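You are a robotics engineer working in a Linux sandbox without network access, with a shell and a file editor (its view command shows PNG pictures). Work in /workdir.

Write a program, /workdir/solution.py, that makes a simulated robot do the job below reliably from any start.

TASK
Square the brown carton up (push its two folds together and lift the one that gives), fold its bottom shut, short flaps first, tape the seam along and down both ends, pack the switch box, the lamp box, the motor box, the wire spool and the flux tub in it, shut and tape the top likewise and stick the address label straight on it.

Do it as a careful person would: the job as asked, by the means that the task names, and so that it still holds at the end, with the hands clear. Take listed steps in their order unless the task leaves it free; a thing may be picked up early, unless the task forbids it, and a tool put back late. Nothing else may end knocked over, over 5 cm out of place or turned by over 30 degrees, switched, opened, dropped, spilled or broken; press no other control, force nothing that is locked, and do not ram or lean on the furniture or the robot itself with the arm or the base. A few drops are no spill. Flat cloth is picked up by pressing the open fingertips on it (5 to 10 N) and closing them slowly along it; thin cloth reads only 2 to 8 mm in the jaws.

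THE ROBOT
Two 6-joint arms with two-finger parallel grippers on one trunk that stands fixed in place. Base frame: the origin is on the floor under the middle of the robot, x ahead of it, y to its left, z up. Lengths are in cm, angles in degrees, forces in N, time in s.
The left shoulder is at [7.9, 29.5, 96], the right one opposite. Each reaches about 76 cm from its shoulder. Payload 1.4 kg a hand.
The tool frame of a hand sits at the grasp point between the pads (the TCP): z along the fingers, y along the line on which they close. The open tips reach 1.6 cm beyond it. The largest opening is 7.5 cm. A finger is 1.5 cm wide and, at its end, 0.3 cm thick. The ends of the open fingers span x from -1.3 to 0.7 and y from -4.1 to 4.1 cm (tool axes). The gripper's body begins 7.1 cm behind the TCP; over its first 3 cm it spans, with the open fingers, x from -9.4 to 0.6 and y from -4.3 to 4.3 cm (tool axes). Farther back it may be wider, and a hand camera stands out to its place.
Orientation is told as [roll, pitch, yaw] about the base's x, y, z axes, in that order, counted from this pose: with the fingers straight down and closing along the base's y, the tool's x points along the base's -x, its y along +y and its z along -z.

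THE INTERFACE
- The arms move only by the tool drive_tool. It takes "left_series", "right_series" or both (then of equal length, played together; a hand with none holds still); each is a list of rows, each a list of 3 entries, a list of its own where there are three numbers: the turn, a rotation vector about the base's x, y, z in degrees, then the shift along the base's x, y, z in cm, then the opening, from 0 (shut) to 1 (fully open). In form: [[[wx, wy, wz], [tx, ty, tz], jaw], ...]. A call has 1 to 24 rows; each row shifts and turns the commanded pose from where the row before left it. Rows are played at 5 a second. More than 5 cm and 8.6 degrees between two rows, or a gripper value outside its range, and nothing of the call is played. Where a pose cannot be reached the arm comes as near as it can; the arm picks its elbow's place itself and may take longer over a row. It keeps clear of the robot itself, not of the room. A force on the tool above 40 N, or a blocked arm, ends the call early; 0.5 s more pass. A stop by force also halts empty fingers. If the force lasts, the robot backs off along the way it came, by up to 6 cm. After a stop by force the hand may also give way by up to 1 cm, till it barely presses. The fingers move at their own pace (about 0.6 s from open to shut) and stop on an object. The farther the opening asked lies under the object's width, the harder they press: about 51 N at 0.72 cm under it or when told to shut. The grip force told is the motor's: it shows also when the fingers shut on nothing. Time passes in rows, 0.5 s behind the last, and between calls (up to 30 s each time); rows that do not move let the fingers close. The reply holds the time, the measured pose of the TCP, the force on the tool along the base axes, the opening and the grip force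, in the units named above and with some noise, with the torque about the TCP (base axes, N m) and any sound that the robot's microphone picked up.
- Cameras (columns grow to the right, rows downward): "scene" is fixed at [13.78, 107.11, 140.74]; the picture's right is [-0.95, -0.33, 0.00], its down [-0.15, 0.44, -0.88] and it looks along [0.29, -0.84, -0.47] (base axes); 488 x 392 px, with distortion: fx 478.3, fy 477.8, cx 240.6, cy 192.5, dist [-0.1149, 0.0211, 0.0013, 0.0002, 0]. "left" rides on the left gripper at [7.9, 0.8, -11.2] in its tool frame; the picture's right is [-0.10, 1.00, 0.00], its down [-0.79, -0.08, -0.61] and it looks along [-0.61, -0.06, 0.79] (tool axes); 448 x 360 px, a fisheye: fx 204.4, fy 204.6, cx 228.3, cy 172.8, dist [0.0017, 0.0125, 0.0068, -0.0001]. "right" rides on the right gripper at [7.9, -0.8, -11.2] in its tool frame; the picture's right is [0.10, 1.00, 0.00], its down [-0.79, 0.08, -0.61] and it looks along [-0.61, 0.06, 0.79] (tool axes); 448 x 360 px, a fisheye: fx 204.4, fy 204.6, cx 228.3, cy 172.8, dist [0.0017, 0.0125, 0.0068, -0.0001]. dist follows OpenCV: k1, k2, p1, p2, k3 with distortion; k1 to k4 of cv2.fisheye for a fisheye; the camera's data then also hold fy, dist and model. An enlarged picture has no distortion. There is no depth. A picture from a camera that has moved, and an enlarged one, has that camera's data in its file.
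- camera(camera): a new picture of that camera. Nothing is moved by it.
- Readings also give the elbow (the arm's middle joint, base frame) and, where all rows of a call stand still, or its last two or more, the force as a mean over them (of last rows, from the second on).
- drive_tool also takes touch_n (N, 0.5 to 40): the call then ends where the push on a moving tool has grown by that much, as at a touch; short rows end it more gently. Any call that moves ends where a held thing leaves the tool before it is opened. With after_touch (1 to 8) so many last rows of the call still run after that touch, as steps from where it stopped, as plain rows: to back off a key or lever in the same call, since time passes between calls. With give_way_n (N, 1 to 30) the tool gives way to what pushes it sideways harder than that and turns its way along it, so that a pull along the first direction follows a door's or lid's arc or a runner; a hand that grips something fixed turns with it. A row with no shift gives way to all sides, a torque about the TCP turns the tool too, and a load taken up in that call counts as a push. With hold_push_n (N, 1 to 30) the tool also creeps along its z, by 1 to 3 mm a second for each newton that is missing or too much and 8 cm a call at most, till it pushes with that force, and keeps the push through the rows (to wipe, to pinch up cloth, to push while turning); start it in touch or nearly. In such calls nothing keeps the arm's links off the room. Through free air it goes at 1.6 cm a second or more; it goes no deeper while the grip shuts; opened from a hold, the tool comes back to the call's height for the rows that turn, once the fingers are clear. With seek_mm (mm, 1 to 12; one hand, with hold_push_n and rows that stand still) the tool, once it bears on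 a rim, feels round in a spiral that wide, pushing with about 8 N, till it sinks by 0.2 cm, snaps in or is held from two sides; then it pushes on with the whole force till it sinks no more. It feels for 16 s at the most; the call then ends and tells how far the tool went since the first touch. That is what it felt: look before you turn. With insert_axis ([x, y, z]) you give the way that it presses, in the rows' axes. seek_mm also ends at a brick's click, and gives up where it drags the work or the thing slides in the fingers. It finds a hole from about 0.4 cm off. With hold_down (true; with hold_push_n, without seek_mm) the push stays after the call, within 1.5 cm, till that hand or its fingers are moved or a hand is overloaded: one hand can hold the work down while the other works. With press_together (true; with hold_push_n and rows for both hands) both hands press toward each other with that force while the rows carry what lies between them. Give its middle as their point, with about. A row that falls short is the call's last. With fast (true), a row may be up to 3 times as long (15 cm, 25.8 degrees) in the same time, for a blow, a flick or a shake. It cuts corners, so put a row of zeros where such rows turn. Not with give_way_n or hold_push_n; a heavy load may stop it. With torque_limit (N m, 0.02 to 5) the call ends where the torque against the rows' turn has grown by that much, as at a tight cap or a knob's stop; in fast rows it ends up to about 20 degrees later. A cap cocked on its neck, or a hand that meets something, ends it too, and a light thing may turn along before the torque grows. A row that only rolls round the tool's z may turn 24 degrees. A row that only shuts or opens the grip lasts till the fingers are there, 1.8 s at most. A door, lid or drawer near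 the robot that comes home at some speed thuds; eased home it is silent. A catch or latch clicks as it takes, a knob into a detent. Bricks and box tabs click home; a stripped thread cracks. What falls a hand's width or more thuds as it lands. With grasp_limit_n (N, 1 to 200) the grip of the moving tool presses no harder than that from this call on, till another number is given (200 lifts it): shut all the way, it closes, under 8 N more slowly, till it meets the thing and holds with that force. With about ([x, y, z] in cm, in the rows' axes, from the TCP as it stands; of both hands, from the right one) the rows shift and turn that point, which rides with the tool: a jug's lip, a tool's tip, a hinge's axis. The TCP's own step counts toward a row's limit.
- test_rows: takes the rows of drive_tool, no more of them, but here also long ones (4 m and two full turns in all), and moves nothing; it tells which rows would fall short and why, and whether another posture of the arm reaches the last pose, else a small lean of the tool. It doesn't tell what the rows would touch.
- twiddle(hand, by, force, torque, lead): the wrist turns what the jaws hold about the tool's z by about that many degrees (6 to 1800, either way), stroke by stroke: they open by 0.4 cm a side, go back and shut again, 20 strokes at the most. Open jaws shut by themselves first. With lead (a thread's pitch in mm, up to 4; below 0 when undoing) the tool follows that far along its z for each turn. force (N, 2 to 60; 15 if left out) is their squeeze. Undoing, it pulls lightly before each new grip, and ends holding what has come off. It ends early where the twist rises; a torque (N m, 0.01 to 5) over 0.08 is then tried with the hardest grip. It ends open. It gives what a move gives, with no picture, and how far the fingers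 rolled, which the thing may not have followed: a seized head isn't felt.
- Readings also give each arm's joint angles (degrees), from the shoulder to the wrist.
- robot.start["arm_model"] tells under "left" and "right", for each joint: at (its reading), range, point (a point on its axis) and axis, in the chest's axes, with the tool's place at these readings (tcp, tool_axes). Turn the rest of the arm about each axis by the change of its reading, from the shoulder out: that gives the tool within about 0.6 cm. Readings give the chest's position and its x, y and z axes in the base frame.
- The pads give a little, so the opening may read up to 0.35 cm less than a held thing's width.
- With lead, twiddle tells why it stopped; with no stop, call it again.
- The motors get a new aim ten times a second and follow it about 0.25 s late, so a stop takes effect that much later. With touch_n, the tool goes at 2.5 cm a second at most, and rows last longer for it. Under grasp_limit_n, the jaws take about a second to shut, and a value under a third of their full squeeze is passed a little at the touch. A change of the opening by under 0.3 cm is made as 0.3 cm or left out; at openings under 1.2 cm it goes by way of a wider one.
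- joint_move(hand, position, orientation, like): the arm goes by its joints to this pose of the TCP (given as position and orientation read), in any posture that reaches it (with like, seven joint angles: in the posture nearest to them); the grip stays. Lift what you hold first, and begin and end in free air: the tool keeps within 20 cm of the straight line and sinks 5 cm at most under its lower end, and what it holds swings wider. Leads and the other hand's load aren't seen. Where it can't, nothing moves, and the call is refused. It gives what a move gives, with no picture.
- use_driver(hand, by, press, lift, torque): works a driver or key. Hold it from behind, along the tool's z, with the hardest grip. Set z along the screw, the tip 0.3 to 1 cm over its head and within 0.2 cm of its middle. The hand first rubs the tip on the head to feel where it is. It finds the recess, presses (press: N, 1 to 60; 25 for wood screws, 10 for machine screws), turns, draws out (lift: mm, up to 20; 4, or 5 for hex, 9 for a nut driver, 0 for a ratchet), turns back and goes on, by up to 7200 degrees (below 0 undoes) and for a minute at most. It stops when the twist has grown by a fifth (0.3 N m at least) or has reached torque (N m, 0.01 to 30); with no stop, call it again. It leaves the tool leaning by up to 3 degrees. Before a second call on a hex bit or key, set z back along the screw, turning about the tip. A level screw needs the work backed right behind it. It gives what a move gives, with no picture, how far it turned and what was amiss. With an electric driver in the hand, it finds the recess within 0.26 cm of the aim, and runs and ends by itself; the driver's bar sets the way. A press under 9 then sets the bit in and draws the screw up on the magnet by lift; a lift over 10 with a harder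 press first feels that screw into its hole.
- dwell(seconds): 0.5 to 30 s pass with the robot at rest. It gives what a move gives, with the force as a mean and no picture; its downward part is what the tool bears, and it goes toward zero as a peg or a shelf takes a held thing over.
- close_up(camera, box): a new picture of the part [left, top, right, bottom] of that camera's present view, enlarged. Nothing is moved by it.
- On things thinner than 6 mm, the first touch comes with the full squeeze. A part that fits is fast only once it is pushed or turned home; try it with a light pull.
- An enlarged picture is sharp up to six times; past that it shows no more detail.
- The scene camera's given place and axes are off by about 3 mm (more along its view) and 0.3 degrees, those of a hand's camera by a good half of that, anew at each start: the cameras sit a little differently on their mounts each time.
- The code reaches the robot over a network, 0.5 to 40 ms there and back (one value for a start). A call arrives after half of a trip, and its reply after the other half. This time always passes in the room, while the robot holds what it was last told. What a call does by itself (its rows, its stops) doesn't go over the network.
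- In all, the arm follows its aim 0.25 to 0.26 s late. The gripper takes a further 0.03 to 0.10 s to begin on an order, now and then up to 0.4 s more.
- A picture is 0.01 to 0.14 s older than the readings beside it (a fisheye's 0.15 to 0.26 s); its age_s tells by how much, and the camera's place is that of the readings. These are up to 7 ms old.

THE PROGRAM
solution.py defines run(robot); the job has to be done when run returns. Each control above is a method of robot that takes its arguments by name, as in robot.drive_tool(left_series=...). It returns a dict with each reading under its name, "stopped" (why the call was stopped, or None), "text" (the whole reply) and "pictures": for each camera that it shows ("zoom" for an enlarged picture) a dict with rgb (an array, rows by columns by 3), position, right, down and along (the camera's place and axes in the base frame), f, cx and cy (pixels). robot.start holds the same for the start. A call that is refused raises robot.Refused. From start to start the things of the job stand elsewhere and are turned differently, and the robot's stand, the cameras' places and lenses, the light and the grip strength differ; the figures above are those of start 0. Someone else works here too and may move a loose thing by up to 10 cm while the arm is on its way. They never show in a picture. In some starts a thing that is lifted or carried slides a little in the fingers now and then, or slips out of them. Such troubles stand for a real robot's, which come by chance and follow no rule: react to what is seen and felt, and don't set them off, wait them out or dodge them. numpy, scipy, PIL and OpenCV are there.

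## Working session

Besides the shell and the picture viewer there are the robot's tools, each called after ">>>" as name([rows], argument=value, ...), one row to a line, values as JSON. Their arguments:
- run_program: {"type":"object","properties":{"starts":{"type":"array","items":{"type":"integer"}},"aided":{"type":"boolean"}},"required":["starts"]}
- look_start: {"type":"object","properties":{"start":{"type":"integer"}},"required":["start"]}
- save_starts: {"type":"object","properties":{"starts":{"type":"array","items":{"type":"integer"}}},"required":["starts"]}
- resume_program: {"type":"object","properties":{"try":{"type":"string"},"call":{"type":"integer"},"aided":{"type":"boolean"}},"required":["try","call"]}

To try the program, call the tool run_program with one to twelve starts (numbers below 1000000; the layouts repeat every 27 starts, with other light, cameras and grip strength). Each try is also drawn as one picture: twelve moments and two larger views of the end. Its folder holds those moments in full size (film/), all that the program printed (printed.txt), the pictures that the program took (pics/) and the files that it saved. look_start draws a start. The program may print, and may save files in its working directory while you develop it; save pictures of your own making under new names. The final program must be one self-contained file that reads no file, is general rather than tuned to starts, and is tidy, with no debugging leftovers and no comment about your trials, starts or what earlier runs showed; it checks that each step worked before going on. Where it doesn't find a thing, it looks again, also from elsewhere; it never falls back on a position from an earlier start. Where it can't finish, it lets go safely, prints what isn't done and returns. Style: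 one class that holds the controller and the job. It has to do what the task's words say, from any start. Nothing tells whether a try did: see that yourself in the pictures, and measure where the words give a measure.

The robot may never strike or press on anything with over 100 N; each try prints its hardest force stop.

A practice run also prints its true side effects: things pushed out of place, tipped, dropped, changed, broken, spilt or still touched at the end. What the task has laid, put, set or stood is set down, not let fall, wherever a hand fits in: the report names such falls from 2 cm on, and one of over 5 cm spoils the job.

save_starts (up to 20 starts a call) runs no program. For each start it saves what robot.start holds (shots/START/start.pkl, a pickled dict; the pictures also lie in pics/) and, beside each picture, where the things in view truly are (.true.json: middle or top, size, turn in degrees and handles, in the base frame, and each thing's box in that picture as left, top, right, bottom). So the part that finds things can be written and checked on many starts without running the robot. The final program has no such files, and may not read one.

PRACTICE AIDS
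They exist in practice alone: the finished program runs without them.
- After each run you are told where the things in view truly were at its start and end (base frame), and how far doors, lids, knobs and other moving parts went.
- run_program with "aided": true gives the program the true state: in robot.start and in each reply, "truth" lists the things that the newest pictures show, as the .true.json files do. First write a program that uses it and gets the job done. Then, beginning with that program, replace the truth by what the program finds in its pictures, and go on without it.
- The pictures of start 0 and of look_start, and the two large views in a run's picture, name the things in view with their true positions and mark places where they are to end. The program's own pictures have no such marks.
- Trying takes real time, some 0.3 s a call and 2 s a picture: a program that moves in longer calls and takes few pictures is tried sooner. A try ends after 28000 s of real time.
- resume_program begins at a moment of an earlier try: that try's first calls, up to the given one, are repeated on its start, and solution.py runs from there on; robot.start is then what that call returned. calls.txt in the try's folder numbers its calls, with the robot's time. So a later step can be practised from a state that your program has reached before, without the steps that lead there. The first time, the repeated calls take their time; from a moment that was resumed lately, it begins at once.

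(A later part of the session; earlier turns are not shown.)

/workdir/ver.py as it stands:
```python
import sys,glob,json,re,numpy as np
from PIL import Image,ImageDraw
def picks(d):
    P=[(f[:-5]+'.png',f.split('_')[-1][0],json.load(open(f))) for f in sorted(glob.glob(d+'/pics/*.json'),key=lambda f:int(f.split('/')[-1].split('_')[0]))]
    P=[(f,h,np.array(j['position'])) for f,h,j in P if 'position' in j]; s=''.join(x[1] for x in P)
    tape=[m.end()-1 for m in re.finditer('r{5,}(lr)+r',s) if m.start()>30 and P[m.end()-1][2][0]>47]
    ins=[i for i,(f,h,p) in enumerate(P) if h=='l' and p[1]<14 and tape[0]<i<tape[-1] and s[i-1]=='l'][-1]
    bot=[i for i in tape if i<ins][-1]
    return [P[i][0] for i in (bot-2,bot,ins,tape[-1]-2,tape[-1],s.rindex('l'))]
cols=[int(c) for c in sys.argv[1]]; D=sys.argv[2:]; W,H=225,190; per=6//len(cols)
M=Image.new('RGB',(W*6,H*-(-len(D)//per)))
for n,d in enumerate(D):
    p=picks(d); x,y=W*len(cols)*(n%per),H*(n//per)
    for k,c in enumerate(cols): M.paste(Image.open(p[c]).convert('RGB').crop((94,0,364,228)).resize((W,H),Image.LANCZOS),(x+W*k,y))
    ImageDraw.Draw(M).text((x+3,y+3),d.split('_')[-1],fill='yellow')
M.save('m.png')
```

>>> run_program(starts=[91818,94503,97223,99920,102601,105305,108011,110716,113413,116106])

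```text
start 91818: the program ran to its end; ended at 1318 s after 672 calls; force stops 0; side effects: none; picture: runs/138_start91818/film.png
truly, at the start (base frame, cm): brown carton middle [53.4, 14.7, 74.2], turned -100.0 degrees; switch box middle [53.1, 36.5, 75.6], turned -87.0 degrees; brown carton inside top [48.5, 15.6, 81.8], turned -100.0 degrees; lamp box middle [61.6, 40.3, 75.7], turned 2.0 degrees; motor box middle [61.1, 32.7, 76.1], turned -3.0 degrees; wire spool middle [45.6, 40.5, 75.8], turned 90.0 degrees; flux tub middle [45.8, 32.5, 76.3], turned -90.0 degrees; address label middle [57.1, -40.6, 81.5], turned -101.0 degrees; brown carton back bottom flap middle [41.6, 1.6, 75.1], turned to 0.0 degrees (shut 90.0, open 0.0); brown carton right bottom flap middle [41.5, -1.5, 74.4], turned to -0.0 degrees (shut 90.0, open 0.0); order tray middle [53.6, 36.5, 74.6], turned -90.0 degrees; brown carton left bottom flap middle [45.0, 19.2, 74.8], turned to 0.0 degrees (shut 90.0, open 0.0); brown carton back wall middle [50.8, 0.0, 75.1], turned to 178.0 degrees (shut 90.0, open 0.0); brown carton front bottom flap middle [44.1, 16.3, 74.2], turned to 0.0 degrees (shut 90.0, open 0.0); brown carton left wall middle [53.9, 17.7, 74.8], turned to 2.0 degrees (shut 90.0, open 0.0); brown carton back top flap middle [60.1, -1.6, 75.1], turned to 0.0 degrees (shut 90.0, open 0.0)
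truly, at the end (base frame, cm): brown carton middle [47.5, 6.4, 79.7], turned -33.0 degrees; address label middle [41.0, -4.1, 85.5], turned -122.0 degrees; order tray middle [53.6, 36.5, 74.6], turned -90.0 degrees; label feeder middle [60.9, -41.3, 77.7], turned -101.0 degrees; blue tape gun middle [53.1, -23.4, 76.9], turned -1.0 degrees; brown carton back wall middle [39.7, -6.9, 79.7], turned to 92.6 degrees (shut 90.0, open 0.0); brown carton left wall middle [34.6, 5.5, 79.7], turned to 87.4 degrees (shut 90.0, open 0.0); brown carton left top flap middle [37.9, 3.6, 84.8], turned to 91.8 degrees (shut 90.0, open 0.0); brown carton back top flap middle [41.7, -3.7, 85.3], turned to 90.2 degrees (shut 90.0, open 0.0); brown carton front top flap middle [45.4, 3.2, 85.3], turned to 90.1 degrees (shut 90.0, open 0.0); brown carton right top flap middle [49.3, -4.1, 84.8], turned to 91.5 degrees (shut 90.0, open 0.0)
truly, parts that move: brown carton back bottom flap turns from 90 (shut) to 0 (open) degrees: 0 at the start, -12.9 to 90.4 on the way, 90 at the end; brown carton right bottom flap turns from 90 (shut) to 0 (open) degrees: -0 at the start, -0 to 165 on the way, 89.7 at the end; brown carton left bottom flap turns from 90 (shut) to 0 (open) degrees: 0 at the start, 0 to 157.1 on the way, 89.7 at the end; brown carton back wall turns from 90 (shut) to 0 (open) degrees: 178 at the start, 45 to 178 on the way, 92.6 at the end; brown carton front bottom flap turns from 90 (shut) to 0 (open) degrees: 0 at the start, -2.5 to 90.4 on the way, 90 at the end; brown carton left wall turns from 90 (shut) to 0 (open) degrees: 2 at the start, 2 to 135 on the way, 87.4 at the end; brown carton back top flap turns from 90 (shut) to 0 (open) degrees: 0 at the start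, -1.5 to 90.4 on the way, 90.2 at the end; brown carton left top flap turns from 90 (shut) to 0 (open) degrees: 0 at the start, -81.2 to 162.5 on the way, 91.8 at the end
The label sits 1 degrees off straight.
The carton is packed, taped and labelled.

start 94503: the program ran to its end; ended at 1653 s after 848 calls; force stops 0; side effects: none; picture: runs/138_start94503/film.png
truly, at the start (base frame, cm): brown carton middle [50.7, 14.8, 74.2], turned -77.0 degrees; switch box middle [49.1, 40.6, 75.6], turned -85.0 degrees; brown carton inside top [45.9, 13.7, 81.8], turned -77.0 degrees; lamp box middle [57.4, 44.7, 75.7], turned 4.0 degrees; motor box middle [57.2, 37.1, 76.1], turned -1.0 degrees; wire spool middle [41.4, 44.4, 75.8], turned 92.0 degrees; flux tub middle [41.9, 36.4, 76.3], turned -88.0 degrees; address label middle [48.9, -37.3, 81.5], turned -108.0 degrees; brown carton back bottom flap middle [44.9, -1.9, 75.1], turned to 0.0 degrees (shut 90.0, open 0.0); brown carton front bottom flap middle [41.6, 12.7, 74.2], turned to 0.0 degrees (shut 90.0, open 0.0); brown carton left bottom flap middle [41.3, 15.7, 74.8], turned to 0.0 degrees (shut 90.0, open 0.0); brown carton back wall middle [54.0, 0.2, 75.1], turned to 178.0 degrees (shut 90.0, open 0.0); brown carton left wall middle [50.0, 17.7, 74.8], turned to 2.0 degrees (shut 90.0, open 0.0); blue tape gun middle [48.5, -19.4, 76.9], turned 13.0 degrees; brown carton back top flap middle [63.2, 2.2, 75.1], turned to 0.0 degrees (shut 90.0, open 0.0); brown carton front top flap middle [59.9, 16.9, 74.2], turned to 0.0 degrees (shut 90.0, open 0.0)
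truly, at the end (base frame, cm): brown carton middle [47.4, 8.5, 79.7], turned -30.0 degrees; address label middle [41.5, -2.5, 85.6], turned -119.0 degrees; label feeder middle [52.6, -38.5, 77.7], turned -108.0 degrees; order tray middle [49.6, 40.6, 74.6], turned -88.0 degrees; blue tape gun middle [46.8, -19.8, 76.9], turned 13.0 degrees; brown carton left top flap middle [38.0, 5.2, 84.9], turned to 90.7 degrees (shut 90.0, open 0.0); brown carton left wall middle [34.6, 6.9, 79.7], turned to 87.4 degrees (shut 90.0, open 0.0); brown carton front top flap middle [45.5, 5.2, 85.3], turned to 90.0 degrees (shut 90.0, open 0.0); brown carton back wall middle [40.4, -5.2, 79.8], turned to 92.6 degrees (shut 90.0, open 0.0); brown carton back top flap middle [42.3, -1.9, 85.3], turned to 90.0 degrees (shut 90.0, open 0.0)
truly, parts that move: brown carton back bottom flap turns from 90 (shut) to 0 (open) degrees: 0 at the start, -14.6 to 90.4 on the way, 89.9 at the end; brown carton front bottom flap turns from 90 (shut) to 0 (open) degrees: 0 at the start, -3.2 to 90.4 on the way, 89.9 at the end; brown carton left bottom flap turns from 90 (shut) to 0 (open) degrees: 0 at the start, 0 to 155.9 on the way, 89.7 at the end; brown carton back wall turns from 90 (shut) to 0 (open) degrees: 178 at the start, 45 to 178 on the way, 92.6 at the end; brown carton left wall turns from 90 (shut) to 0 (open) degrees: 2 at the start, 2 to 135 on the way, 87.4 at the end; brown carton back top flap turns from 90 (shut) to 0 (open) degrees: 0 at the start, -0.9 to 90.4 on the way, 90 at the end; brown carton front top flap turns from 90 (shut) to 0 (open) degrees: 0 at the start, -15.6 to 90.3 on the way, 90 at the end; brown carton left top flap turns from 90 (shut) to 0 (open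) degrees: 0 at the start, -83.3 to 160.7 on the way, 90.7 at the end
The label sits 1 degrees off straight.
The carton is packed, taped and labelled.

start 97223: the program ran to its end; ended at 1398 s after 712 calls; force stops 0; side effects: none; picture: runs/138_start97223/film.png
truly, at the start (base frame, cm): brown carton middle [47.7, 24.4, 74.2], turned -90.0 degrees; switch box middle [49.5, 45.5, 75.6], turned -87.0 degrees; brown carton inside top [42.8, 24.3, 81.8], turned -90.0 degrees; lamp box middle [58.0, 49.3, 75.7], turned 2.0 degrees; motor box middle [57.5, 41.7, 76.1], turned -3.0 degrees; wire spool middle [42.0, 49.5, 75.8], turned 90.0 degrees; flux tub middle [42.2, 41.5, 76.3], turned -90.0 degrees; address label middle [60.5, -29.7, 81.5], turned -123.0 degrees; brown carton back bottom flap middle [38.4, 9.3, 75.1], turned to 0.0 degrees (shut 90.0, open 0.0); brown carton back wall middle [47.8, 9.4, 75.1], turned to 178.0 degrees (shut 90.0, open 0.0); brown carton left bottom flap middle [38.7, 27.3, 74.8], turned to 0.0 degrees (shut 90.0, open 0.0); brown carton front bottom flap middle [38.3, 24.3, 74.2], turned to 0.0 degrees (shut 90.0, open 0.0); brown carton left wall middle [47.7, 27.4, 74.8], turned to 2.0 degrees (shut 90.0, open 0.0); blue tape gun middle [52.2, -11.3, 76.9], turned 17.0 degrees; order tray middle [50.0, 45.5, 74.6], turned -90.0 degrees; brown carton back top flap middle [57.2, 9.4, 75.1], turned to 0.0 degrees (shut 90.0, open 0.0)
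truly, at the end (base frame, cm): brown carton middle [54.4, 17.9, 79.7], turned -32.0 degrees; address label middle [48.1, 7.7, 85.5], turned -120.0 degrees; order tray middle [50.0, 45.5, 74.6], turned -90.0 degrees; brown carton left wall middle [41.5, 16.8, 79.7], turned to 87.4 degrees (shut 90.0, open 0.0); brown carton left top flap middle [44.9, 15.0, 84.8], turned to 91.2 degrees (shut 90.0, open 0.0); brown carton front top flap middle [52.4, 14.7, 85.3], turned to 90.0 degrees (shut 90.0, open 0.0); brown carton back top flap middle [48.9, 7.8, 85.3], turned to 90.1 degrees (shut 90.0, open 0.0); label feeder middle [63.7, -31.8, 77.7], turned -124.0 degrees
truly, parts that move: brown carton back bottom flap turns from 90 (shut) to 0 (open) degrees: 0 at the start, -15.5 to 90.4 on the way, 90 at the end; brown carton back wall turns from 90 (shut) to 0 (open) degrees: 178 at the start, 45 to 178 on the way, 92.6 at the end; brown carton left bottom flap turns from 90 (shut) to 0 (open) degrees: 0 at the start, -0.1 to 154.4 on the way, 89.7 at the end; brown carton front bottom flap turns from 90 (shut) to 0 (open) degrees: 0 at the start, -1.9 to 90.3 on the way, 90 at the end; brown carton left wall turns from 90 (shut) to 0 (open) degrees: 2 at the start, 2 to 135 on the way, 87.4 at the end; brown carton back top flap turns from 90 (shut) to 0 (open) degrees: 0 at the start, -0.7 to 90.4 on the way, 90.1 at the end; brown carton left top flap turns from 90 (shut) to 0 (open) degrees: 0 at the start, -80 to 161.4 on the way, 91.2 at the end; brown carton front top flap turns from 90 (shut) to 0 (open) degrees: 0 at the start, -17.3 to 90.3 on the way, 90 at the end
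Trouble in clearing the gun away: an arm was stopped: stopped in row 5 (right hand): the held thing left the tool; the commanded pose is now the measured one.
The label sits 2 degrees off straight.
The carton is packed, taped and labelled.

start 99920: the program ran to its end; ended at 1348 s after 683 calls; force stops 0; side effects: none; picture: runs/138_start99920/film.png
truly, at the start (base frame, cm): brown carton middle [42.2, 5.7, 74.2], turned -92.0 degrees; switch box middle [44.5, 30.5, 75.6], turned -87.0 degrees; brown carton inside top [37.2, 5.9, 81.8], turned -92.0 degrees; lamp box middle [53.0, 34.3, 75.7], turned 2.0 degrees; motor box middle [52.5, 26.7, 76.1], turned -3.0 degrees; wire spool middle [37.0, 34.5, 75.8], turned 90.0 degrees; flux tub middle [37.2, 26.5, 76.3], turned -90.0 degrees; address label middle [43.7, -46.0, 81.5], turned -113.0 degrees; label feeder middle [47.2, -47.4, 77.7], turned -113.0 degrees; blue tape gun middle [46.0, -27.0, 76.9], turned 12.0 degrees; brown carton right bottom flap middle [32.5, -12.0, 74.4], turned to -0.0 degrees (shut 90.0, open 0.0); brown carton right wall middle [41.5, -12.3, 74.4], turned to 2.0 degrees (shut 90.0, open 0.0); brown carton back bottom flap middle [32.2, -8.9, 75.1], turned to 0.0 degrees (shut 90.0, open 0.0); orange t-shirt middle [58.9, 54.7, 77.1], its own corners (two of the hem, then the upper outer ends) [[62.1, 55.8, 74.9], [59.5, 56.5, 74.1], [53.1, 63.3, 74.1], [61.6, 44.7, 74.2]], the middle of its top edge [54.5, 53.0, 74.2], 21% lying open; brown carton back wall middle [41.6, -9.3, 75.1], turned to 178.0 degrees (shut 90.0, open 0.0); order tray middle [45.0, 30.5, 74.6], turned -90.0 degrees
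truly, at the end (base frame, cm): brown carton middle [47.6, 6.6, 79.7], turned -33.0 degrees; address label middle [41.4, -3.8, 85.5], turned -123.0 degrees; label feeder middle [47.2, -47.4, 77.7], turned -113.0 degrees; order tray middle [45.0, 30.5, 74.6], turned -90.0 degrees; blue tape gun middle [44.6, -27.2, 76.9], turned 13.0 degrees; orange t-shirt middle [58.9, 54.7, 77.1], its own corners (two of the hem, then the upper outer ends) [[62.1, 55.8, 74.9], [59.5, 56.5, 74.1], [53.1, 63.3, 74.1], [61.6, 44.7, 74.2]], the middle of its top edge [54.5, 53.0, 74.2], 21% lying open; brown carton left wall middle [34.7, 5.7, 79.7], turned to 87.4 degrees (shut 90.0, open 0.0); brown carton left top flap middle [38.0, 3.8, 84.8], turned to 92.3 degrees (shut 90.0, open 0.0); brown carton back wall middle [39.8, -6.7, 79.7], turned to 92.6 degrees (shut 90.0, open 0.0); brown carton back top flap middle [41.9, -3.5, 85.3], turned to 90.2 degrees (shut 90.0, open 0.0); brown carton front top flap middle [45.5, 3.4, 85.3], turned to 90.0 degrees (shut 90.0, open 0.0)
truly, parts that move: brown carton right bottom flap turns from 90 (shut) to 0 (open) degrees: -0 at the start, -0 to 163.1 on the way, 89.7 at the end; brown carton right wall turns from 90 (shut) to 0 (open) degrees: 2 at the start, 2 to 135 on the way, 87.4 at the end; brown carton back bottom flap turns from 90 (shut) to 0 (open) degrees: 0 at the start, -14.9 to 90.3 on the way, 90 at the end; brown carton back wall turns from 90 (shut) to 0 (open) degrees: 178 at the start, 45 to 178 on the way, 92.6 at the end; brown carton left bottom flap turns from 90 (shut) to 0 (open) degrees: 0 at the start, 0 to 156.1 on the way, 89.7 at the end; brown carton left wall turns from 90 (shut) to 0 (open) degrees: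 2 at the start, 2 to 135 on the way, 87.4 at the end; brown carton front bottom flap turns from 90 (shut) to 0 (open) degrees: 0 at the start, -1.5 to 90.4 on the way, 90 at the end; brown carton left top flap turns from 90 (shut) to 0 (open) degrees: 0 at the start, -81.7 to 163.4 on the way, 92.3 at the end
The label sits 0 degrees off straight.
The carton is packed, taped and labelled.

start 102601: the program ran to its end; ended at 1354 s after 687 calls; force stops 0; side effects: none; picture: runs/138_start102601/film.png
truly, at the start (base frame, cm): brown carton middle [52.3, 15.6, 74.2], turned -91.0 degrees; switch box middle [48.5, 40.3, 75.6], turned -82.0 degrees; brown carton inside top [47.3, 15.6, 81.8], turned -91.0 degrees; lamp box middle [56.7, 44.8, 75.7], turned 7.0 degrees; motor box middle [56.8, 37.1, 76.1], turned 2.0 degrees; wire spool middle [40.7, 43.7, 75.8], turned 95.0 degrees; flux tub middle [41.6, 35.7, 76.3], turned -85.0 degrees; address label middle [60.3, -36.1, 81.5], turned -87.0 degrees; brown carton back bottom flap middle [42.8, 0.7, 75.1], turned to 0.0 degrees (shut 90.0, open 0.0); brown carton right bottom flap middle [43.1, -2.3, 74.4], turned to -0.0 degrees (shut 90.0, open 0.0); brown carton front bottom flap middle [42.9, 15.7, 74.2], turned to 0.0 degrees (shut 90.0, open 0.0); brown carton back wall middle [52.1, 0.6, 75.1], turned to 178.0 degrees (shut 90.0, open 0.0); brown carton left bottom flap middle [43.3, 18.7, 74.8], turned to 0.0 degrees (shut 90.0, open 0.0); blue tape gun middle [51.7, -18.1, 76.9], turned 11.0 degrees; brown carton left wall middle [52.3, 18.6, 74.8], turned to 2.0 degrees (shut 90.0, open 0.0); brown carton back top flap middle [61.5, 0.5, 75.1], turned to 0.0 degrees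 (shut 90.0, open 0.0)
truly, at the end (base frame, cm): brown carton middle [50.0, 9.6, 79.8], turned -30.0 degrees; address label middle [44.1, -1.0, 85.5], turned -120.0 degrees; order tray middle [49.0, 40.3, 74.6], turned -85.0 degrees; brown carton left wall middle [37.2, 8.1, 79.7], turned to 87.4 degrees (shut 90.0, open 0.0); brown carton left top flap middle [40.6, 6.3, 84.8], turned to 91.2 degrees (shut 90.0, open 0.0); blue tape gun middle [51.0, -18.3, 76.9], turned 11.0 degrees; label feeder middle [64.1, -35.9, 77.7], turned -87.0 degrees; brown carton front top flap middle [48.1, 6.3, 85.3], turned to 90.1 degrees (shut 90.0, open 0.0); brown carton back wall middle [42.9, -4.1, 79.7], turned to 92.6 degrees (shut 90.0, open 0.0)
truly, parts that move: brown carton back bottom flap turns from 90 (shut) to 0 (open) degrees: 0 at the start, -14.4 to 90.4 on the way, 89.9 at the end; brown carton right bottom flap turns from 90 (shut) to 0 (open) degrees: -0 at the start, -0 to 164.5 on the way, 89.7 at the end; brown carton front bottom flap turns from 90 (shut) to 0 (open) degrees: 0 at the start, -1.7 to 90.4 on the way, 90 at the end; brown carton back wall turns from 90 (shut) to 0 (open) degrees: 178 at the start, 45 to 178 on the way, 92.6 at the end; brown carton left bottom flap turns from 90 (shut) to 0 (open) degrees: 0 at the start, 0 to 154.7 on the way, 89.7 at the end; brown carton left wall turns from 90 (shut) to 0 (open) degrees: 2 at the start, 2 to 135 on the way, 87.4 at the end; brown carton back top flap turns from 90 (shut) to 0 (open) degrees: 0 at the start, -1.2 to 90.4 on the way, 90.1 at the end; brown carton left top flap turns from 90 (shut) to 0 (open) degrees: 0 at the start, -81.4 to 161.7 on the way, 91.2 at the end
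The label sits 0 degrees off straight.
The carton is packed, taped and labelled.

start 105305: the program ran to its end; ended at 1434 s after 722 calls; force stops 0; side effects: none; picture: runs/138_start105305/film.png
truly, at the start (base frame, cm): brown carton middle [40.9, 3.3, 74.2], turned 8.0 degrees; switch box middle [43.6, 30.4, 75.6], turned -84.0 degrees; brown carton inside top [41.5, -1.6, 81.8], turned 8.0 degrees; lamp box middle [51.9, 34.6, 75.7], turned 5.0 degrees; motor box middle [51.7, 27.0, 76.1], turned 0.0 degrees; wire spool middle [35.9, 34.1, 75.8], turned 93.0 degrees; flux tub middle [36.5, 26.1, 76.3], turned -87.0 degrees; address label middle [49.4, -48.6, 81.5], turned -75.0 degrees; brown carton left bottom flap middle [39.1, -6.0, 74.8], turned to 0.0 degrees (shut 90.0, open 0.0); brown carton left wall middle [37.9, 2.9, 74.8], turned to 2.0 degrees (shut 90.0, open 0.0); brown carton front bottom flap middle [42.1, -6.0, 74.2], turned to 0.0 degrees (shut 90.0, open 0.0); brown carton left top flap middle [36.7, 11.8, 74.8], turned to 0.0 degrees (shut 90.0, open 0.0); brown carton front top flap middle [39.6, 12.6, 74.2], turned to 0.0 degrees (shut 90.0, open 0.0); order tray middle [44.1, 30.4, 74.6], turned -87.0 degrees; brown carton back bottom flap middle [57.0, -3.9, 75.1], turned to 0.0 degrees (shut 90.0, open 0.0); blue tape gun middle [47.6, -32.1, 76.9], turned 0.0 degrees
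truly, at the end (base frame, cm): brown carton middle [45.4, 7.2, 79.7], turned -24.0 degrees; address label middle [40.6, -3.6, 85.5], turned -113.0 degrees; order tray middle [44.1, 30.4, 74.6], turned -87.0 degrees; blue tape gun middle [47.5, -32.4, 76.9], turned 1.0 degrees; label feeder middle [53.1, -47.6, 77.7], turned -75.0 degrees; orange t-shirt middle [58.9, 54.7, 77.1], its own corners (two of the hem, then the upper outer ends) [[62.1, 55.8, 74.9], [59.5, 56.5, 74.1], [53.1, 63.3, 74.1], [61.6, 44.7, 74.2]], the middle of its top edge [54.5, 53.0, 74.2], 21% lying open; brown carton back wall middle [39.8, -7.1, 79.7], turned to 92.6 degrees (shut 90.0, open 0.0); brown carton left top flap middle [36.4, 2.9, 84.7], turned to 93.3 degrees (shut 90.0, open 0.0); brown carton back top flap middle [41.3, -3.6, 85.3], turned to 90.1 degrees (shut 90.0, open 0.0); brown carton left wall middle [32.8, 4.3, 79.7], turned to 87.4 degrees (shut 90.0, open 0.0); brown carton front top flap middle [43.9, 3.7, 85.3], turned to 89.9 degrees (shut 90.0, open 0.0)
truly, parts that move: brown carton left bottom flap turns from 90 (shut) to 0 (open) degrees: 0 at the start, 0 to 153.8 on the way, 89.7 at the end; brown carton left wall turns from 90 (shut) to 0 (open) degrees: 2 at the start, 2 to 135 on the way, 87.4 at the end; brown carton front bottom flap turns from 90 (shut) to 0 (open) degrees: 0 at the start, -1.5 to 90.4 on the way, 90.2 at the end; brown carton left top flap turns from 90 (shut) to 0 (open) degrees: 0 at the start, -79.9 to 165.2 on the way, 93.3 at the end; brown carton front top flap turns from 90 (shut) to 0 (open) degrees: 0 at the start, -15.8 to 90.4 on the way, 89.9 at the end; brown carton back bottom flap turns from 90 (shut) to 0 (open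) degrees: 0 at the start, -14.2 to 90.4 on the way, 90 at the end; brown carton back top flap turns from 90 (shut) to 0 (open) degrees: 0 at the start, -1.5 to 90.4 on the way, 90.1 at the end; brown carton right top flap turns from 90 (shut) to 0 (open) degrees: -0 at the start, -79.6 to 161.5 on the way, 90 at the end
The label sits 1 degrees off straight.
The carton is packed, taped and labelled.

start 108011: the program ran to its end; ended at 1490 s after 749 calls; force stops 0; side effects: none; picture: runs/138_start108011/film.png
truly, at the start (base frame, cm): brown carton middle [52.1, 18.1, 74.2], turned -100.0 degrees; switch box middle [48.9, 41.2, 75.6], turned -84.0 degrees; brown carton inside top [47.2, 19.0, 81.8], turned -100.0 degrees; lamp box middle [57.2, 45.5, 75.7], turned 5.0 degrees; motor box middle [57.0, 37.9, 76.1], turned 0.0 degrees; wire spool middle [41.2, 44.9, 75.8], turned 93.0 degrees; flux tub middle [41.8, 36.9, 76.3], turned -87.0 degrees; address label middle [50.0, -39.2, 81.5], turned -68.0 degrees; brown carton back bottom flap middle [40.2, 5.0, 75.1], turned to 0.0 degrees (shut 90.0, open 0.0); brown carton right bottom flap middle [40.0, 2.0, 74.4], turned to -0.0 degrees (shut 90.0, open 0.0); brown carton left bottom flap middle [43.8, 22.7, 74.8], turned to 0.0 degrees (shut 90.0, open 0.0); order tray middle [49.4, 41.3, 74.6], turned -87.0 degrees; brown carton front bottom flap middle [42.8, 19.8, 74.2], turned to 0.0 degrees (shut 90.0, open 0.0); brown carton back wall middle [49.4, 3.4, 75.1], turned to 178.0 degrees (shut 90.0, open 0.0); brown carton left wall middle [52.6, 21.1, 74.8], turned to 2.0 degrees (shut 90.0, open 0.0); blue tape gun middle [52.7, -15.5, 76.9], turned 5.0 degrees
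truly, at the end (base frame, cm): brown carton middle [49.0, 12.4, 79.7], turned -27.0 degrees; address label middle [43.9, 1.2, 85.5], turned -116.0 degrees; order tray middle [49.4, 41.3, 74.6], turned -87.0 degrees; label feeder middle [53.6, -37.7, 77.7], turned -69.0 degrees; brown carton left top flap middle [39.8, 8.6, 84.9], turned to 90.7 degrees (shut 90.0, open 0.0); brown carton left wall middle [36.3, 10.2, 79.7], turned to 87.4 degrees (shut 90.0, open 0.0); brown carton front top flap middle [47.3, 9.0, 85.3], turned to 90.0 degrees (shut 90.0, open 0.0); blue tape gun middle [51.6, -15.7, 76.9], turned 4.0 degrees; brown carton back top flap middle [44.4, 1.8, 85.3], turned to 90.0 degrees (shut 90.0, open 0.0)
truly, parts that move: brown carton back bottom flap turns from 90 (shut) to 0 (open) degrees: 0 at the start, -15.3 to 90.4 on the way, 89.9 at the end; brown carton right bottom flap turns from 90 (shut) to 0 (open) degrees: -0 at the start, -0 to 163.4 on the way, 89.7 at the end; brown carton left bottom flap turns from 90 (shut) to 0 (open) degrees: 0 at the start, 0 to 156.7 on the way, 89.7 at the end; brown carton front bottom flap turns from 90 (shut) to 0 (open) degrees: 0 at the start, -2.9 to 90.3 on the way, 89.9 at the end; brown carton back wall turns from 90 (shut) to 0 (open) degrees: 178 at the start, 45 to 178 on the way, 92.6 at the end; brown carton left wall turns from 90 (shut) to 0 (open) degrees: 2 at the start, 2 to 135 on the way, 87.4 at the end; brown carton back top flap turns from 90 (shut) to 0 (open) degrees: 0 at the start, -0.3 to 90.4 on the way, 90 at the end; brown carton left top flap turns from 90 (shut) to 0 (open) degrees: 0 at the start, -77.7 to 163.1 on the way, 90.7 at the end
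The label sits 1 degrees off straight.
The carton is packed, taped and labelled.

start 110716: the program ran to its end; ended at 1303 s after 655 calls; force stops 0; side effects: none; picture: runs/138_start110716/film.png
truly, at the start (base frame, cm): brown carton middle [49.9, 11.6, 74.2], turned -88.0 degrees; switch box middle [48.2, 35.8, 75.6], turned -81.0 degrees; brown carton inside top [44.9, 11.5, 81.8], turned -88.0 degrees; lamp box middle [56.3, 40.4, 75.7], turned 8.0 degrees; motor box middle [56.5, 32.8, 76.1], turned 3.0 degrees; wire spool middle [40.3, 39.0, 75.8], turned 96.0 degrees; flux tub middle [41.3, 31.1, 76.3], turned -84.0 degrees; address label middle [55.1, -42.1, 81.5], turned -103.0 degrees; brown carton back bottom flap middle [41.0, -3.7, 75.1], turned to 0.0 degrees (shut 90.0, open 0.0); brown carton right bottom flap middle [41.5, -6.7, 74.4], turned to -0.0 degrees (shut 90.0, open 0.0); brown carton front bottom flap middle [40.5, 11.3, 74.2], turned to 0.0 degrees (shut 90.0, open 0.0); brown carton left bottom flap middle [40.8, 14.3, 74.8], turned to 0.0 degrees (shut 90.0, open 0.0); brown carton back wall middle [50.4, -3.3, 75.1], turned to 178.0 degrees (shut 90.0, open 0.0); brown carton left wall middle [49.8, 14.6, 74.8], turned to 2.0 degrees (shut 90.0, open 0.0); brown carton back top flap middle [59.8, -3.0, 75.1], turned to 0.0 degrees (shut 90.0, open 0.0); blue tape gun middle [49.8, -27.3, 76.9], turned 2.0 degrees
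truly, at the end (base frame, cm): brown carton middle [46.9, 6.7, 79.7], turned -33.0 degrees; address label middle [40.3, -3.5, 85.5], turned -123.0 degrees; order tray middle [48.7, 35.8, 74.6], turned -84.0 degrees; blue tape gun middle [48.6, -27.8, 76.9], turned 2.0 degrees; label feeder middle [58.8, -42.9, 77.7], turned -103.0 degrees; brown carton left wall middle [34.0, 5.8, 79.7], turned to 87.4 degrees (shut 90.0, open 0.0); brown carton left top flap middle [37.3, 3.9, 84.8], turned to 92.2 degrees (shut 90.0, open 0.0); brown carton back wall middle [39.1, -6.6, 79.7], turned to 92.6 degrees (shut 90.0, open 0.0); brown carton back top flap middle [41.1, -3.4, 85.3], turned to 90.1 degrees (shut 90.0, open 0.0); brown carton front top flap middle [44.8, 3.5, 85.3], turned to 89.9 degrees (shut 90.0, open 0.0); brown carton right top flap middle [48.6, -3.8, 84.8], turned to 91.4 degrees (shut 90.0, open 0.0); orange t-shirt middle [63.9, 59.7, 77.1], its own corners (two of the hem, then the upper outer ends) [[67.1, 60.8, 74.9], [64.5, 61.5, 74.1], [58.1, 68.3, 74.1], [66.6, 49.7, 74.2]], the middle of its top edge [59.5, 58.0, 74.2], 21% lying open
truly, parts that move: brown carton back bottom flap turns from 90 (shut) to 0 (open) degrees: 0 at the start, -15.2 to 90.4 on the way, 90 at the end; brown carton right bottom flap turns from 90 (shut) to 0 (open) degrees: -0 at the start, -0 to 161.1 on the way, 89.7 at the end; brown carton front bottom flap turns from 90 (shut) to 0 (open) degrees: 0 at the start, -2.4 to 90.4 on the way, 90 at the end; brown carton left bottom flap turns from 90 (shut) to 0 (open) degrees: 0 at the start, 0 to 156.1 on the way, 89.7 at the end; brown carton back wall turns from 90 (shut) to 0 (open) degrees: 178 at the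 start, 45 to 178 on the way, 92.6 at the end; brown carton left wall turns from 90 (shut) to 0 (open) degrees: 2 at the start, 2 to 135 on the way, 87.4 at the end; brown carton back top flap turns from 90 (shut) to 0 (open) degrees: 0 at the start, -1.3 to 90.4 on the way, 90.1 at the end; brown carton left top flap turns from 90 (shut) to 0 (open) degrees: 0 at the start, -80.7 to 165.6 on the way, 92.2 at the end
The label sits 1 degrees off straight.
The carton is packed, taped and labelled.

start 113413: the program ran to its end; ended at 1535 s after 794 calls; force stops 0; side effects: none; picture: runs/138_start113413/film.png
truly, at the start (base frame, cm): brown carton middle [54.3, 24.0, 74.2], turned -96.0 degrees; switch box middle [53.8, 46.5, 75.6], turned -89.0 degrees; brown carton inside top [49.4, 24.6, 81.8], turned -96.0 degrees; lamp box middle [62.4, 50.0, 75.7], turned 0.0 degrees; motor box middle [61.7, 42.4, 76.1], turned -5.0 degrees; wire spool middle [46.4, 50.8, 75.8], turned 88.0 degrees; flux tub middle [46.4, 42.8, 76.3], turned -92.0 degrees; address label middle [54.1, -31.6, 81.5], turned -70.0 degrees; brown carton back bottom flap middle [43.4, 10.1, 75.1], turned to 0.0 degrees (shut 90.0, open 0.0); brown carton right bottom flap middle [43.5, 7.1, 74.4], turned to -0.0 degrees (shut 90.0, open 0.0); brown carton back wall middle [52.7, 9.1, 75.1], turned to 178.0 degrees (shut 90.0, open 0.0); brown carton left bottom flap middle [45.7, 28.0, 74.8], turned to 0.0 degrees (shut 90.0, open 0.0); brown carton front bottom flap middle [45.0, 25.0, 74.2], turned to 0.0 degrees (shut 90.0, open 0.0); blue tape gun middle [52.5, -12.0, 76.9], turned 8.0 degrees; brown carton left wall middle [54.7, 27.0, 74.8], turned to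 2.0 degrees (shut 90.0, open 0.0); order tray middle [54.3, 46.5, 74.6], turned -92.0 degrees
truly, at the end (base frame, cm): brown carton middle [54.6, 15.7, 79.7], turned -32.0 degrees; address label middle [48.6, 5.6, 85.5], turned -121.0 degrees; brown carton left wall middle [41.7, 14.6, 79.7], turned to 87.5 degrees (shut 90.0, open 0.0); order tray middle [54.3, 46.5, 74.6], turned -92.0 degrees; brown carton left top flap middle [45.0, 12.7, 84.8], turned to 91.5 degrees (shut 90.0, open 0.0); label feeder middle [57.7, -30.3, 77.7], turned -70.0 degrees; brown carton front top flap middle [52.6, 12.5, 85.3], turned to 90.0 degrees (shut 90.0, open 0.0); brown carton back top flap middle [49.1, 5.6, 85.3], turned to 90.1 degrees (shut 90.0, open 0.0); blue tape gun middle [51.7, -12.2, 76.9], turned 7.0 degrees
truly, parts that move: brown carton back bottom flap turns from 90 (shut) to 0 (open) degrees: 0 at the start, -12.8 to 90.4 on the way, 90 at the end; brown carton right bottom flap turns from 90 (shut) to 0 (open) degrees: -0 at the start, -0 to 164.1 on the way, 89.7 at the end; brown carton back wall turns from 90 (shut) to 0 (open) degrees: 178 at the start, 45 to 178 on the way, 92.5 at the end; brown carton left bottom flap turns from 90 (shut) to 0 (open) degrees: 0 at the start, 0 to 157 on the way, 89.7 at the end; brown carton front bottom flap turns from 90 (shut) to 0 (open) degrees: 0 at the start, -2.4 to 90.4 on the way, 90 at the end; brown carton left wall turns from 90 (shut) to 0 (open) degrees: 2 at the start, 2 to 135 on the way, 87.5 at the end; brown carton back top flap turns from 90 (shut) to 0 (open) degrees: 0 at the start, -1.5 to 90.4 on the way, 90.1 at the end; brown carton left top flap turns from 90 (shut) to 0 (open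) degrees: 0 at the start, -79.7 to 163.5 on the way, 91.5 at the end
The label sits 1 degrees off straight.
The carton is packed, taped and labelled.

start 116106: the program ran to its end; ended at 1415 s after 726 calls; force stops 0; side effects: none; picture: runs/138_start116106/film.png
truly, at the start (base frame, cm): brown carton middle [50.3, 11.3, 74.2], turned -59.0 degrees; switch box middle [48.7, 37.1, 75.6], turned -95.0 degrees; brown carton inside top [46.0, 8.8, 81.8], turned -59.0 degrees; lamp box middle [57.7, 39.6, 75.7], turned -6.0 degrees; motor box middle [56.0, 32.1, 76.1], turned -11.0 degrees; wire spool middle [41.9, 42.1, 75.8], turned 82.0 degrees; flux tub middle [40.9, 34.2, 76.3], turned -98.0 degrees; address label middle [47.1, -41.5, 81.5], turned -119.0 degrees; brown carton left bottom flap middle [41.0, 9.4, 74.8], turned to 0.0 degrees (shut 90.0, open 0.0); brown carton front bottom flap middle [42.2, 6.6, 74.2], turned to 0.0 degrees (shut 90.0, open 0.0); brown carton back bottom flap middle [49.8, -6.4, 75.1], turned to 0.0 degrees (shut 90.0, open 0.0); brown carton left wall middle [48.8, 13.9, 74.8], turned to 2.0 degrees (shut 90.0, open 0.0); brown carton back wall middle [57.9, -1.6, 75.1], turned to 178.0 degrees (shut 90.0, open 0.0); blue tape gun middle [52.1, -26.4, 76.9], turned 1.0 degrees; brown carton left top flap middle [56.5, 18.5, 74.8], turned to 0.0 degrees (shut 90.0, open 0.0); order tray middle [49.2, 37.0, 74.6], turned -98.0 degrees
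truly, at the end (base frame, cm): brown carton middle [47.8, 6.4, 79.7], turned -30.0 degrees; address label middle [42.2, -3.8, 85.5], turned -120.0 degrees; label feeder middle [50.4, -43.4, 77.7], turned -119.0 degrees; order tray middle [49.2, 37.0, 74.6], turned -98.0 degrees; blue tape gun middle [51.3, -26.8, 76.9], turned 1.0 degrees; brown carton back wall middle [40.7, -7.3, 79.7], turned to 92.6 degrees (shut 90.0, open 0.0); brown carton left wall middle [34.9, 4.9, 79.7], turned to 87.4 degrees (shut 90.0, open 0.0); brown carton left top flap middle [38.3, 3.1, 84.8], turned to 91.7 degrees (shut 90.0, open 0.0); brown carton back top flap middle [42.6, -3.9, 85.3], turned to 90.1 degrees (shut 90.0, open 0.0); brown carton front top flap middle [45.9, 3.1, 85.3], turned to 90.1 degrees (shut 90.0, open 0.0); orange t-shirt middle [63.9, 59.7, 77.1], its own corners (two of the hem, then the upper outer ends) [[67.1, 60.8, 74.9], [64.5, 61.5, 74.1], [58.1, 68.3, 74.1], [66.6, 49.7, 74.2]], the middle of its top edge [59.5, 58.0, 74.2], 21% lying open
truly, parts that move: brown carton left bottom flap turns from 90 (shut) to 0 (open) degrees: 0 at the start, -0.1 to 156.8 on the way, 89.7 at the end; brown carton front bottom flap turns from 90 (shut) to 0 (open) degrees: 0 at the start, -3.8 to 90.4 on the way, 90 at the end; brown carton back bottom flap turns from 90 (shut) to 0 (open) degrees: 0 at the start, -14.5 to 90.4 on the way, 90 at the end; brown carton left wall turns from 90 (shut) to 0 (open) degrees: 2 at the start, 2 to 135 on the way, 87.4 at the end; brown carton back wall turns from 90 (shut) to 0 (open) degrees: 178 at the start, 45 to 178 on the way, 92.6 at the end; brown carton left top flap turns from 90 (shut) to 0 (open) degrees: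 0 at the start, -81 to 163.5 on the way, 91.7 at the end; brown carton front top flap turns from 90 (shut) to 0 (open) degrees: 0 at the start, -17.9 to 90.4 on the way, 90.1 at the end; brown carton back top flap turns from 90 (shut) to 0 (open) degrees: 0 at the start, -1.3 to 90.4 on the way, 90.1 at the end
The label sits 0 degrees off straight.
The carton is packed, taped and labelled.
```

```bash
cd /workdir && cmp final.py solution.py && echo same && export OMP_NUM_THREADS=1 OPENBLAS_NUM_THREADS=1 && (timeout 20 python ver.py 012 runs/138_start* && cp m.png m1.png; timeout 20 python ver.py 345 runs/138_start* && cp m.png m2.png)
```

```text
same
```

View /workdir/m1.png

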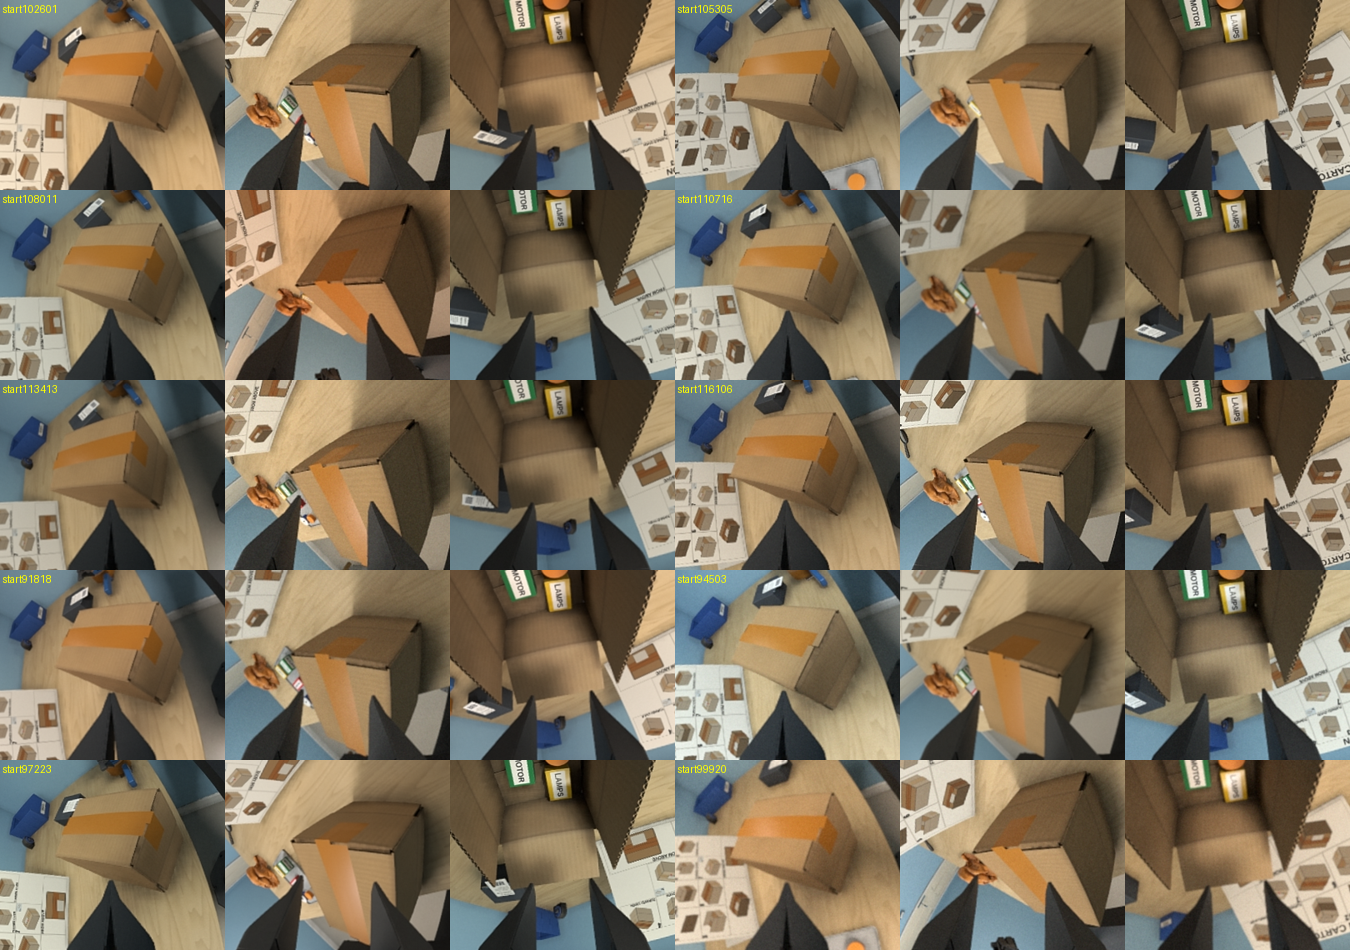

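View /workdir/m2.png

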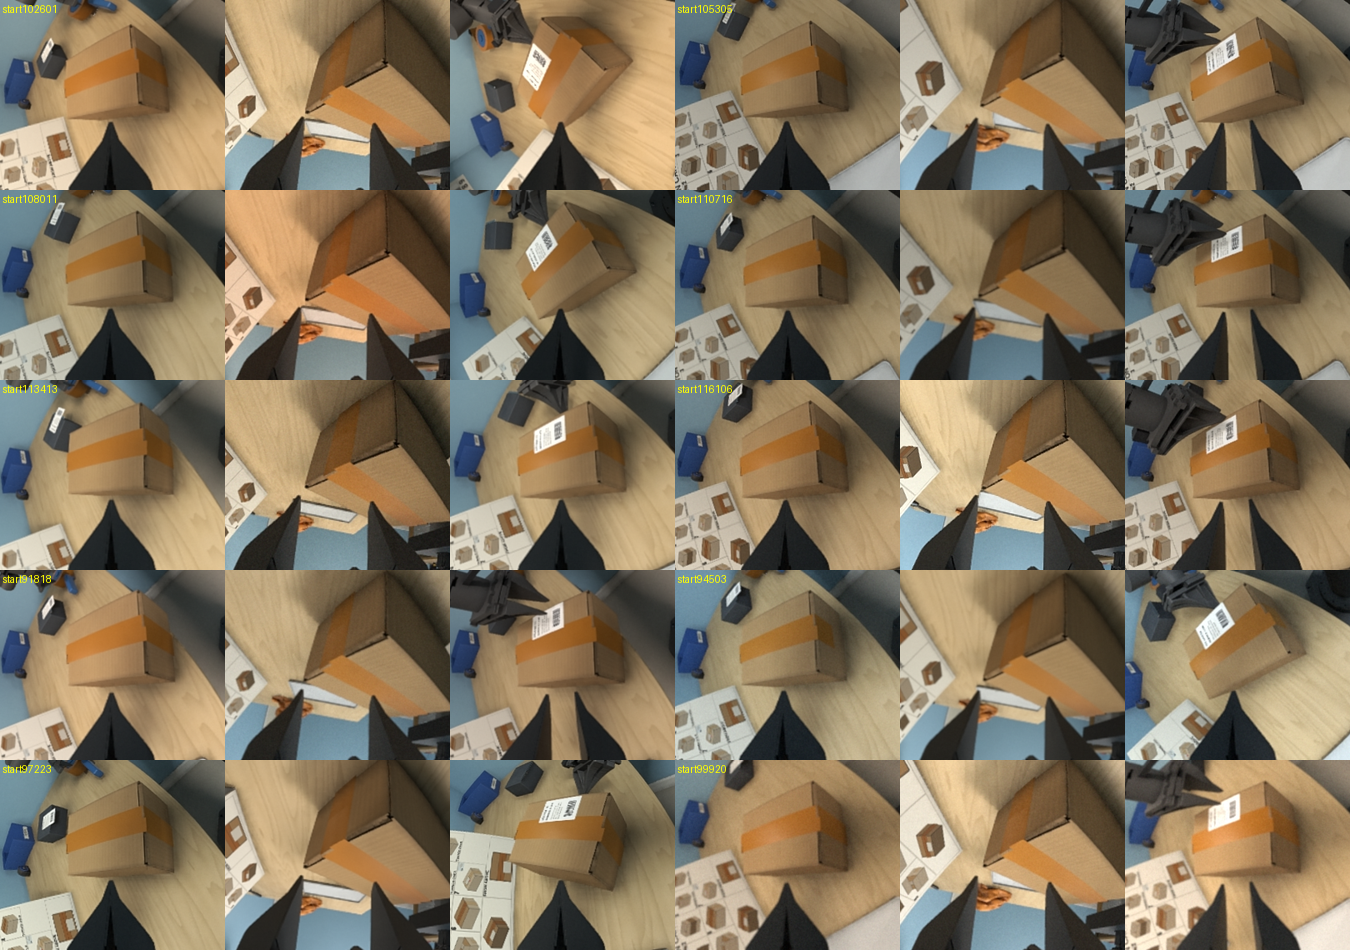

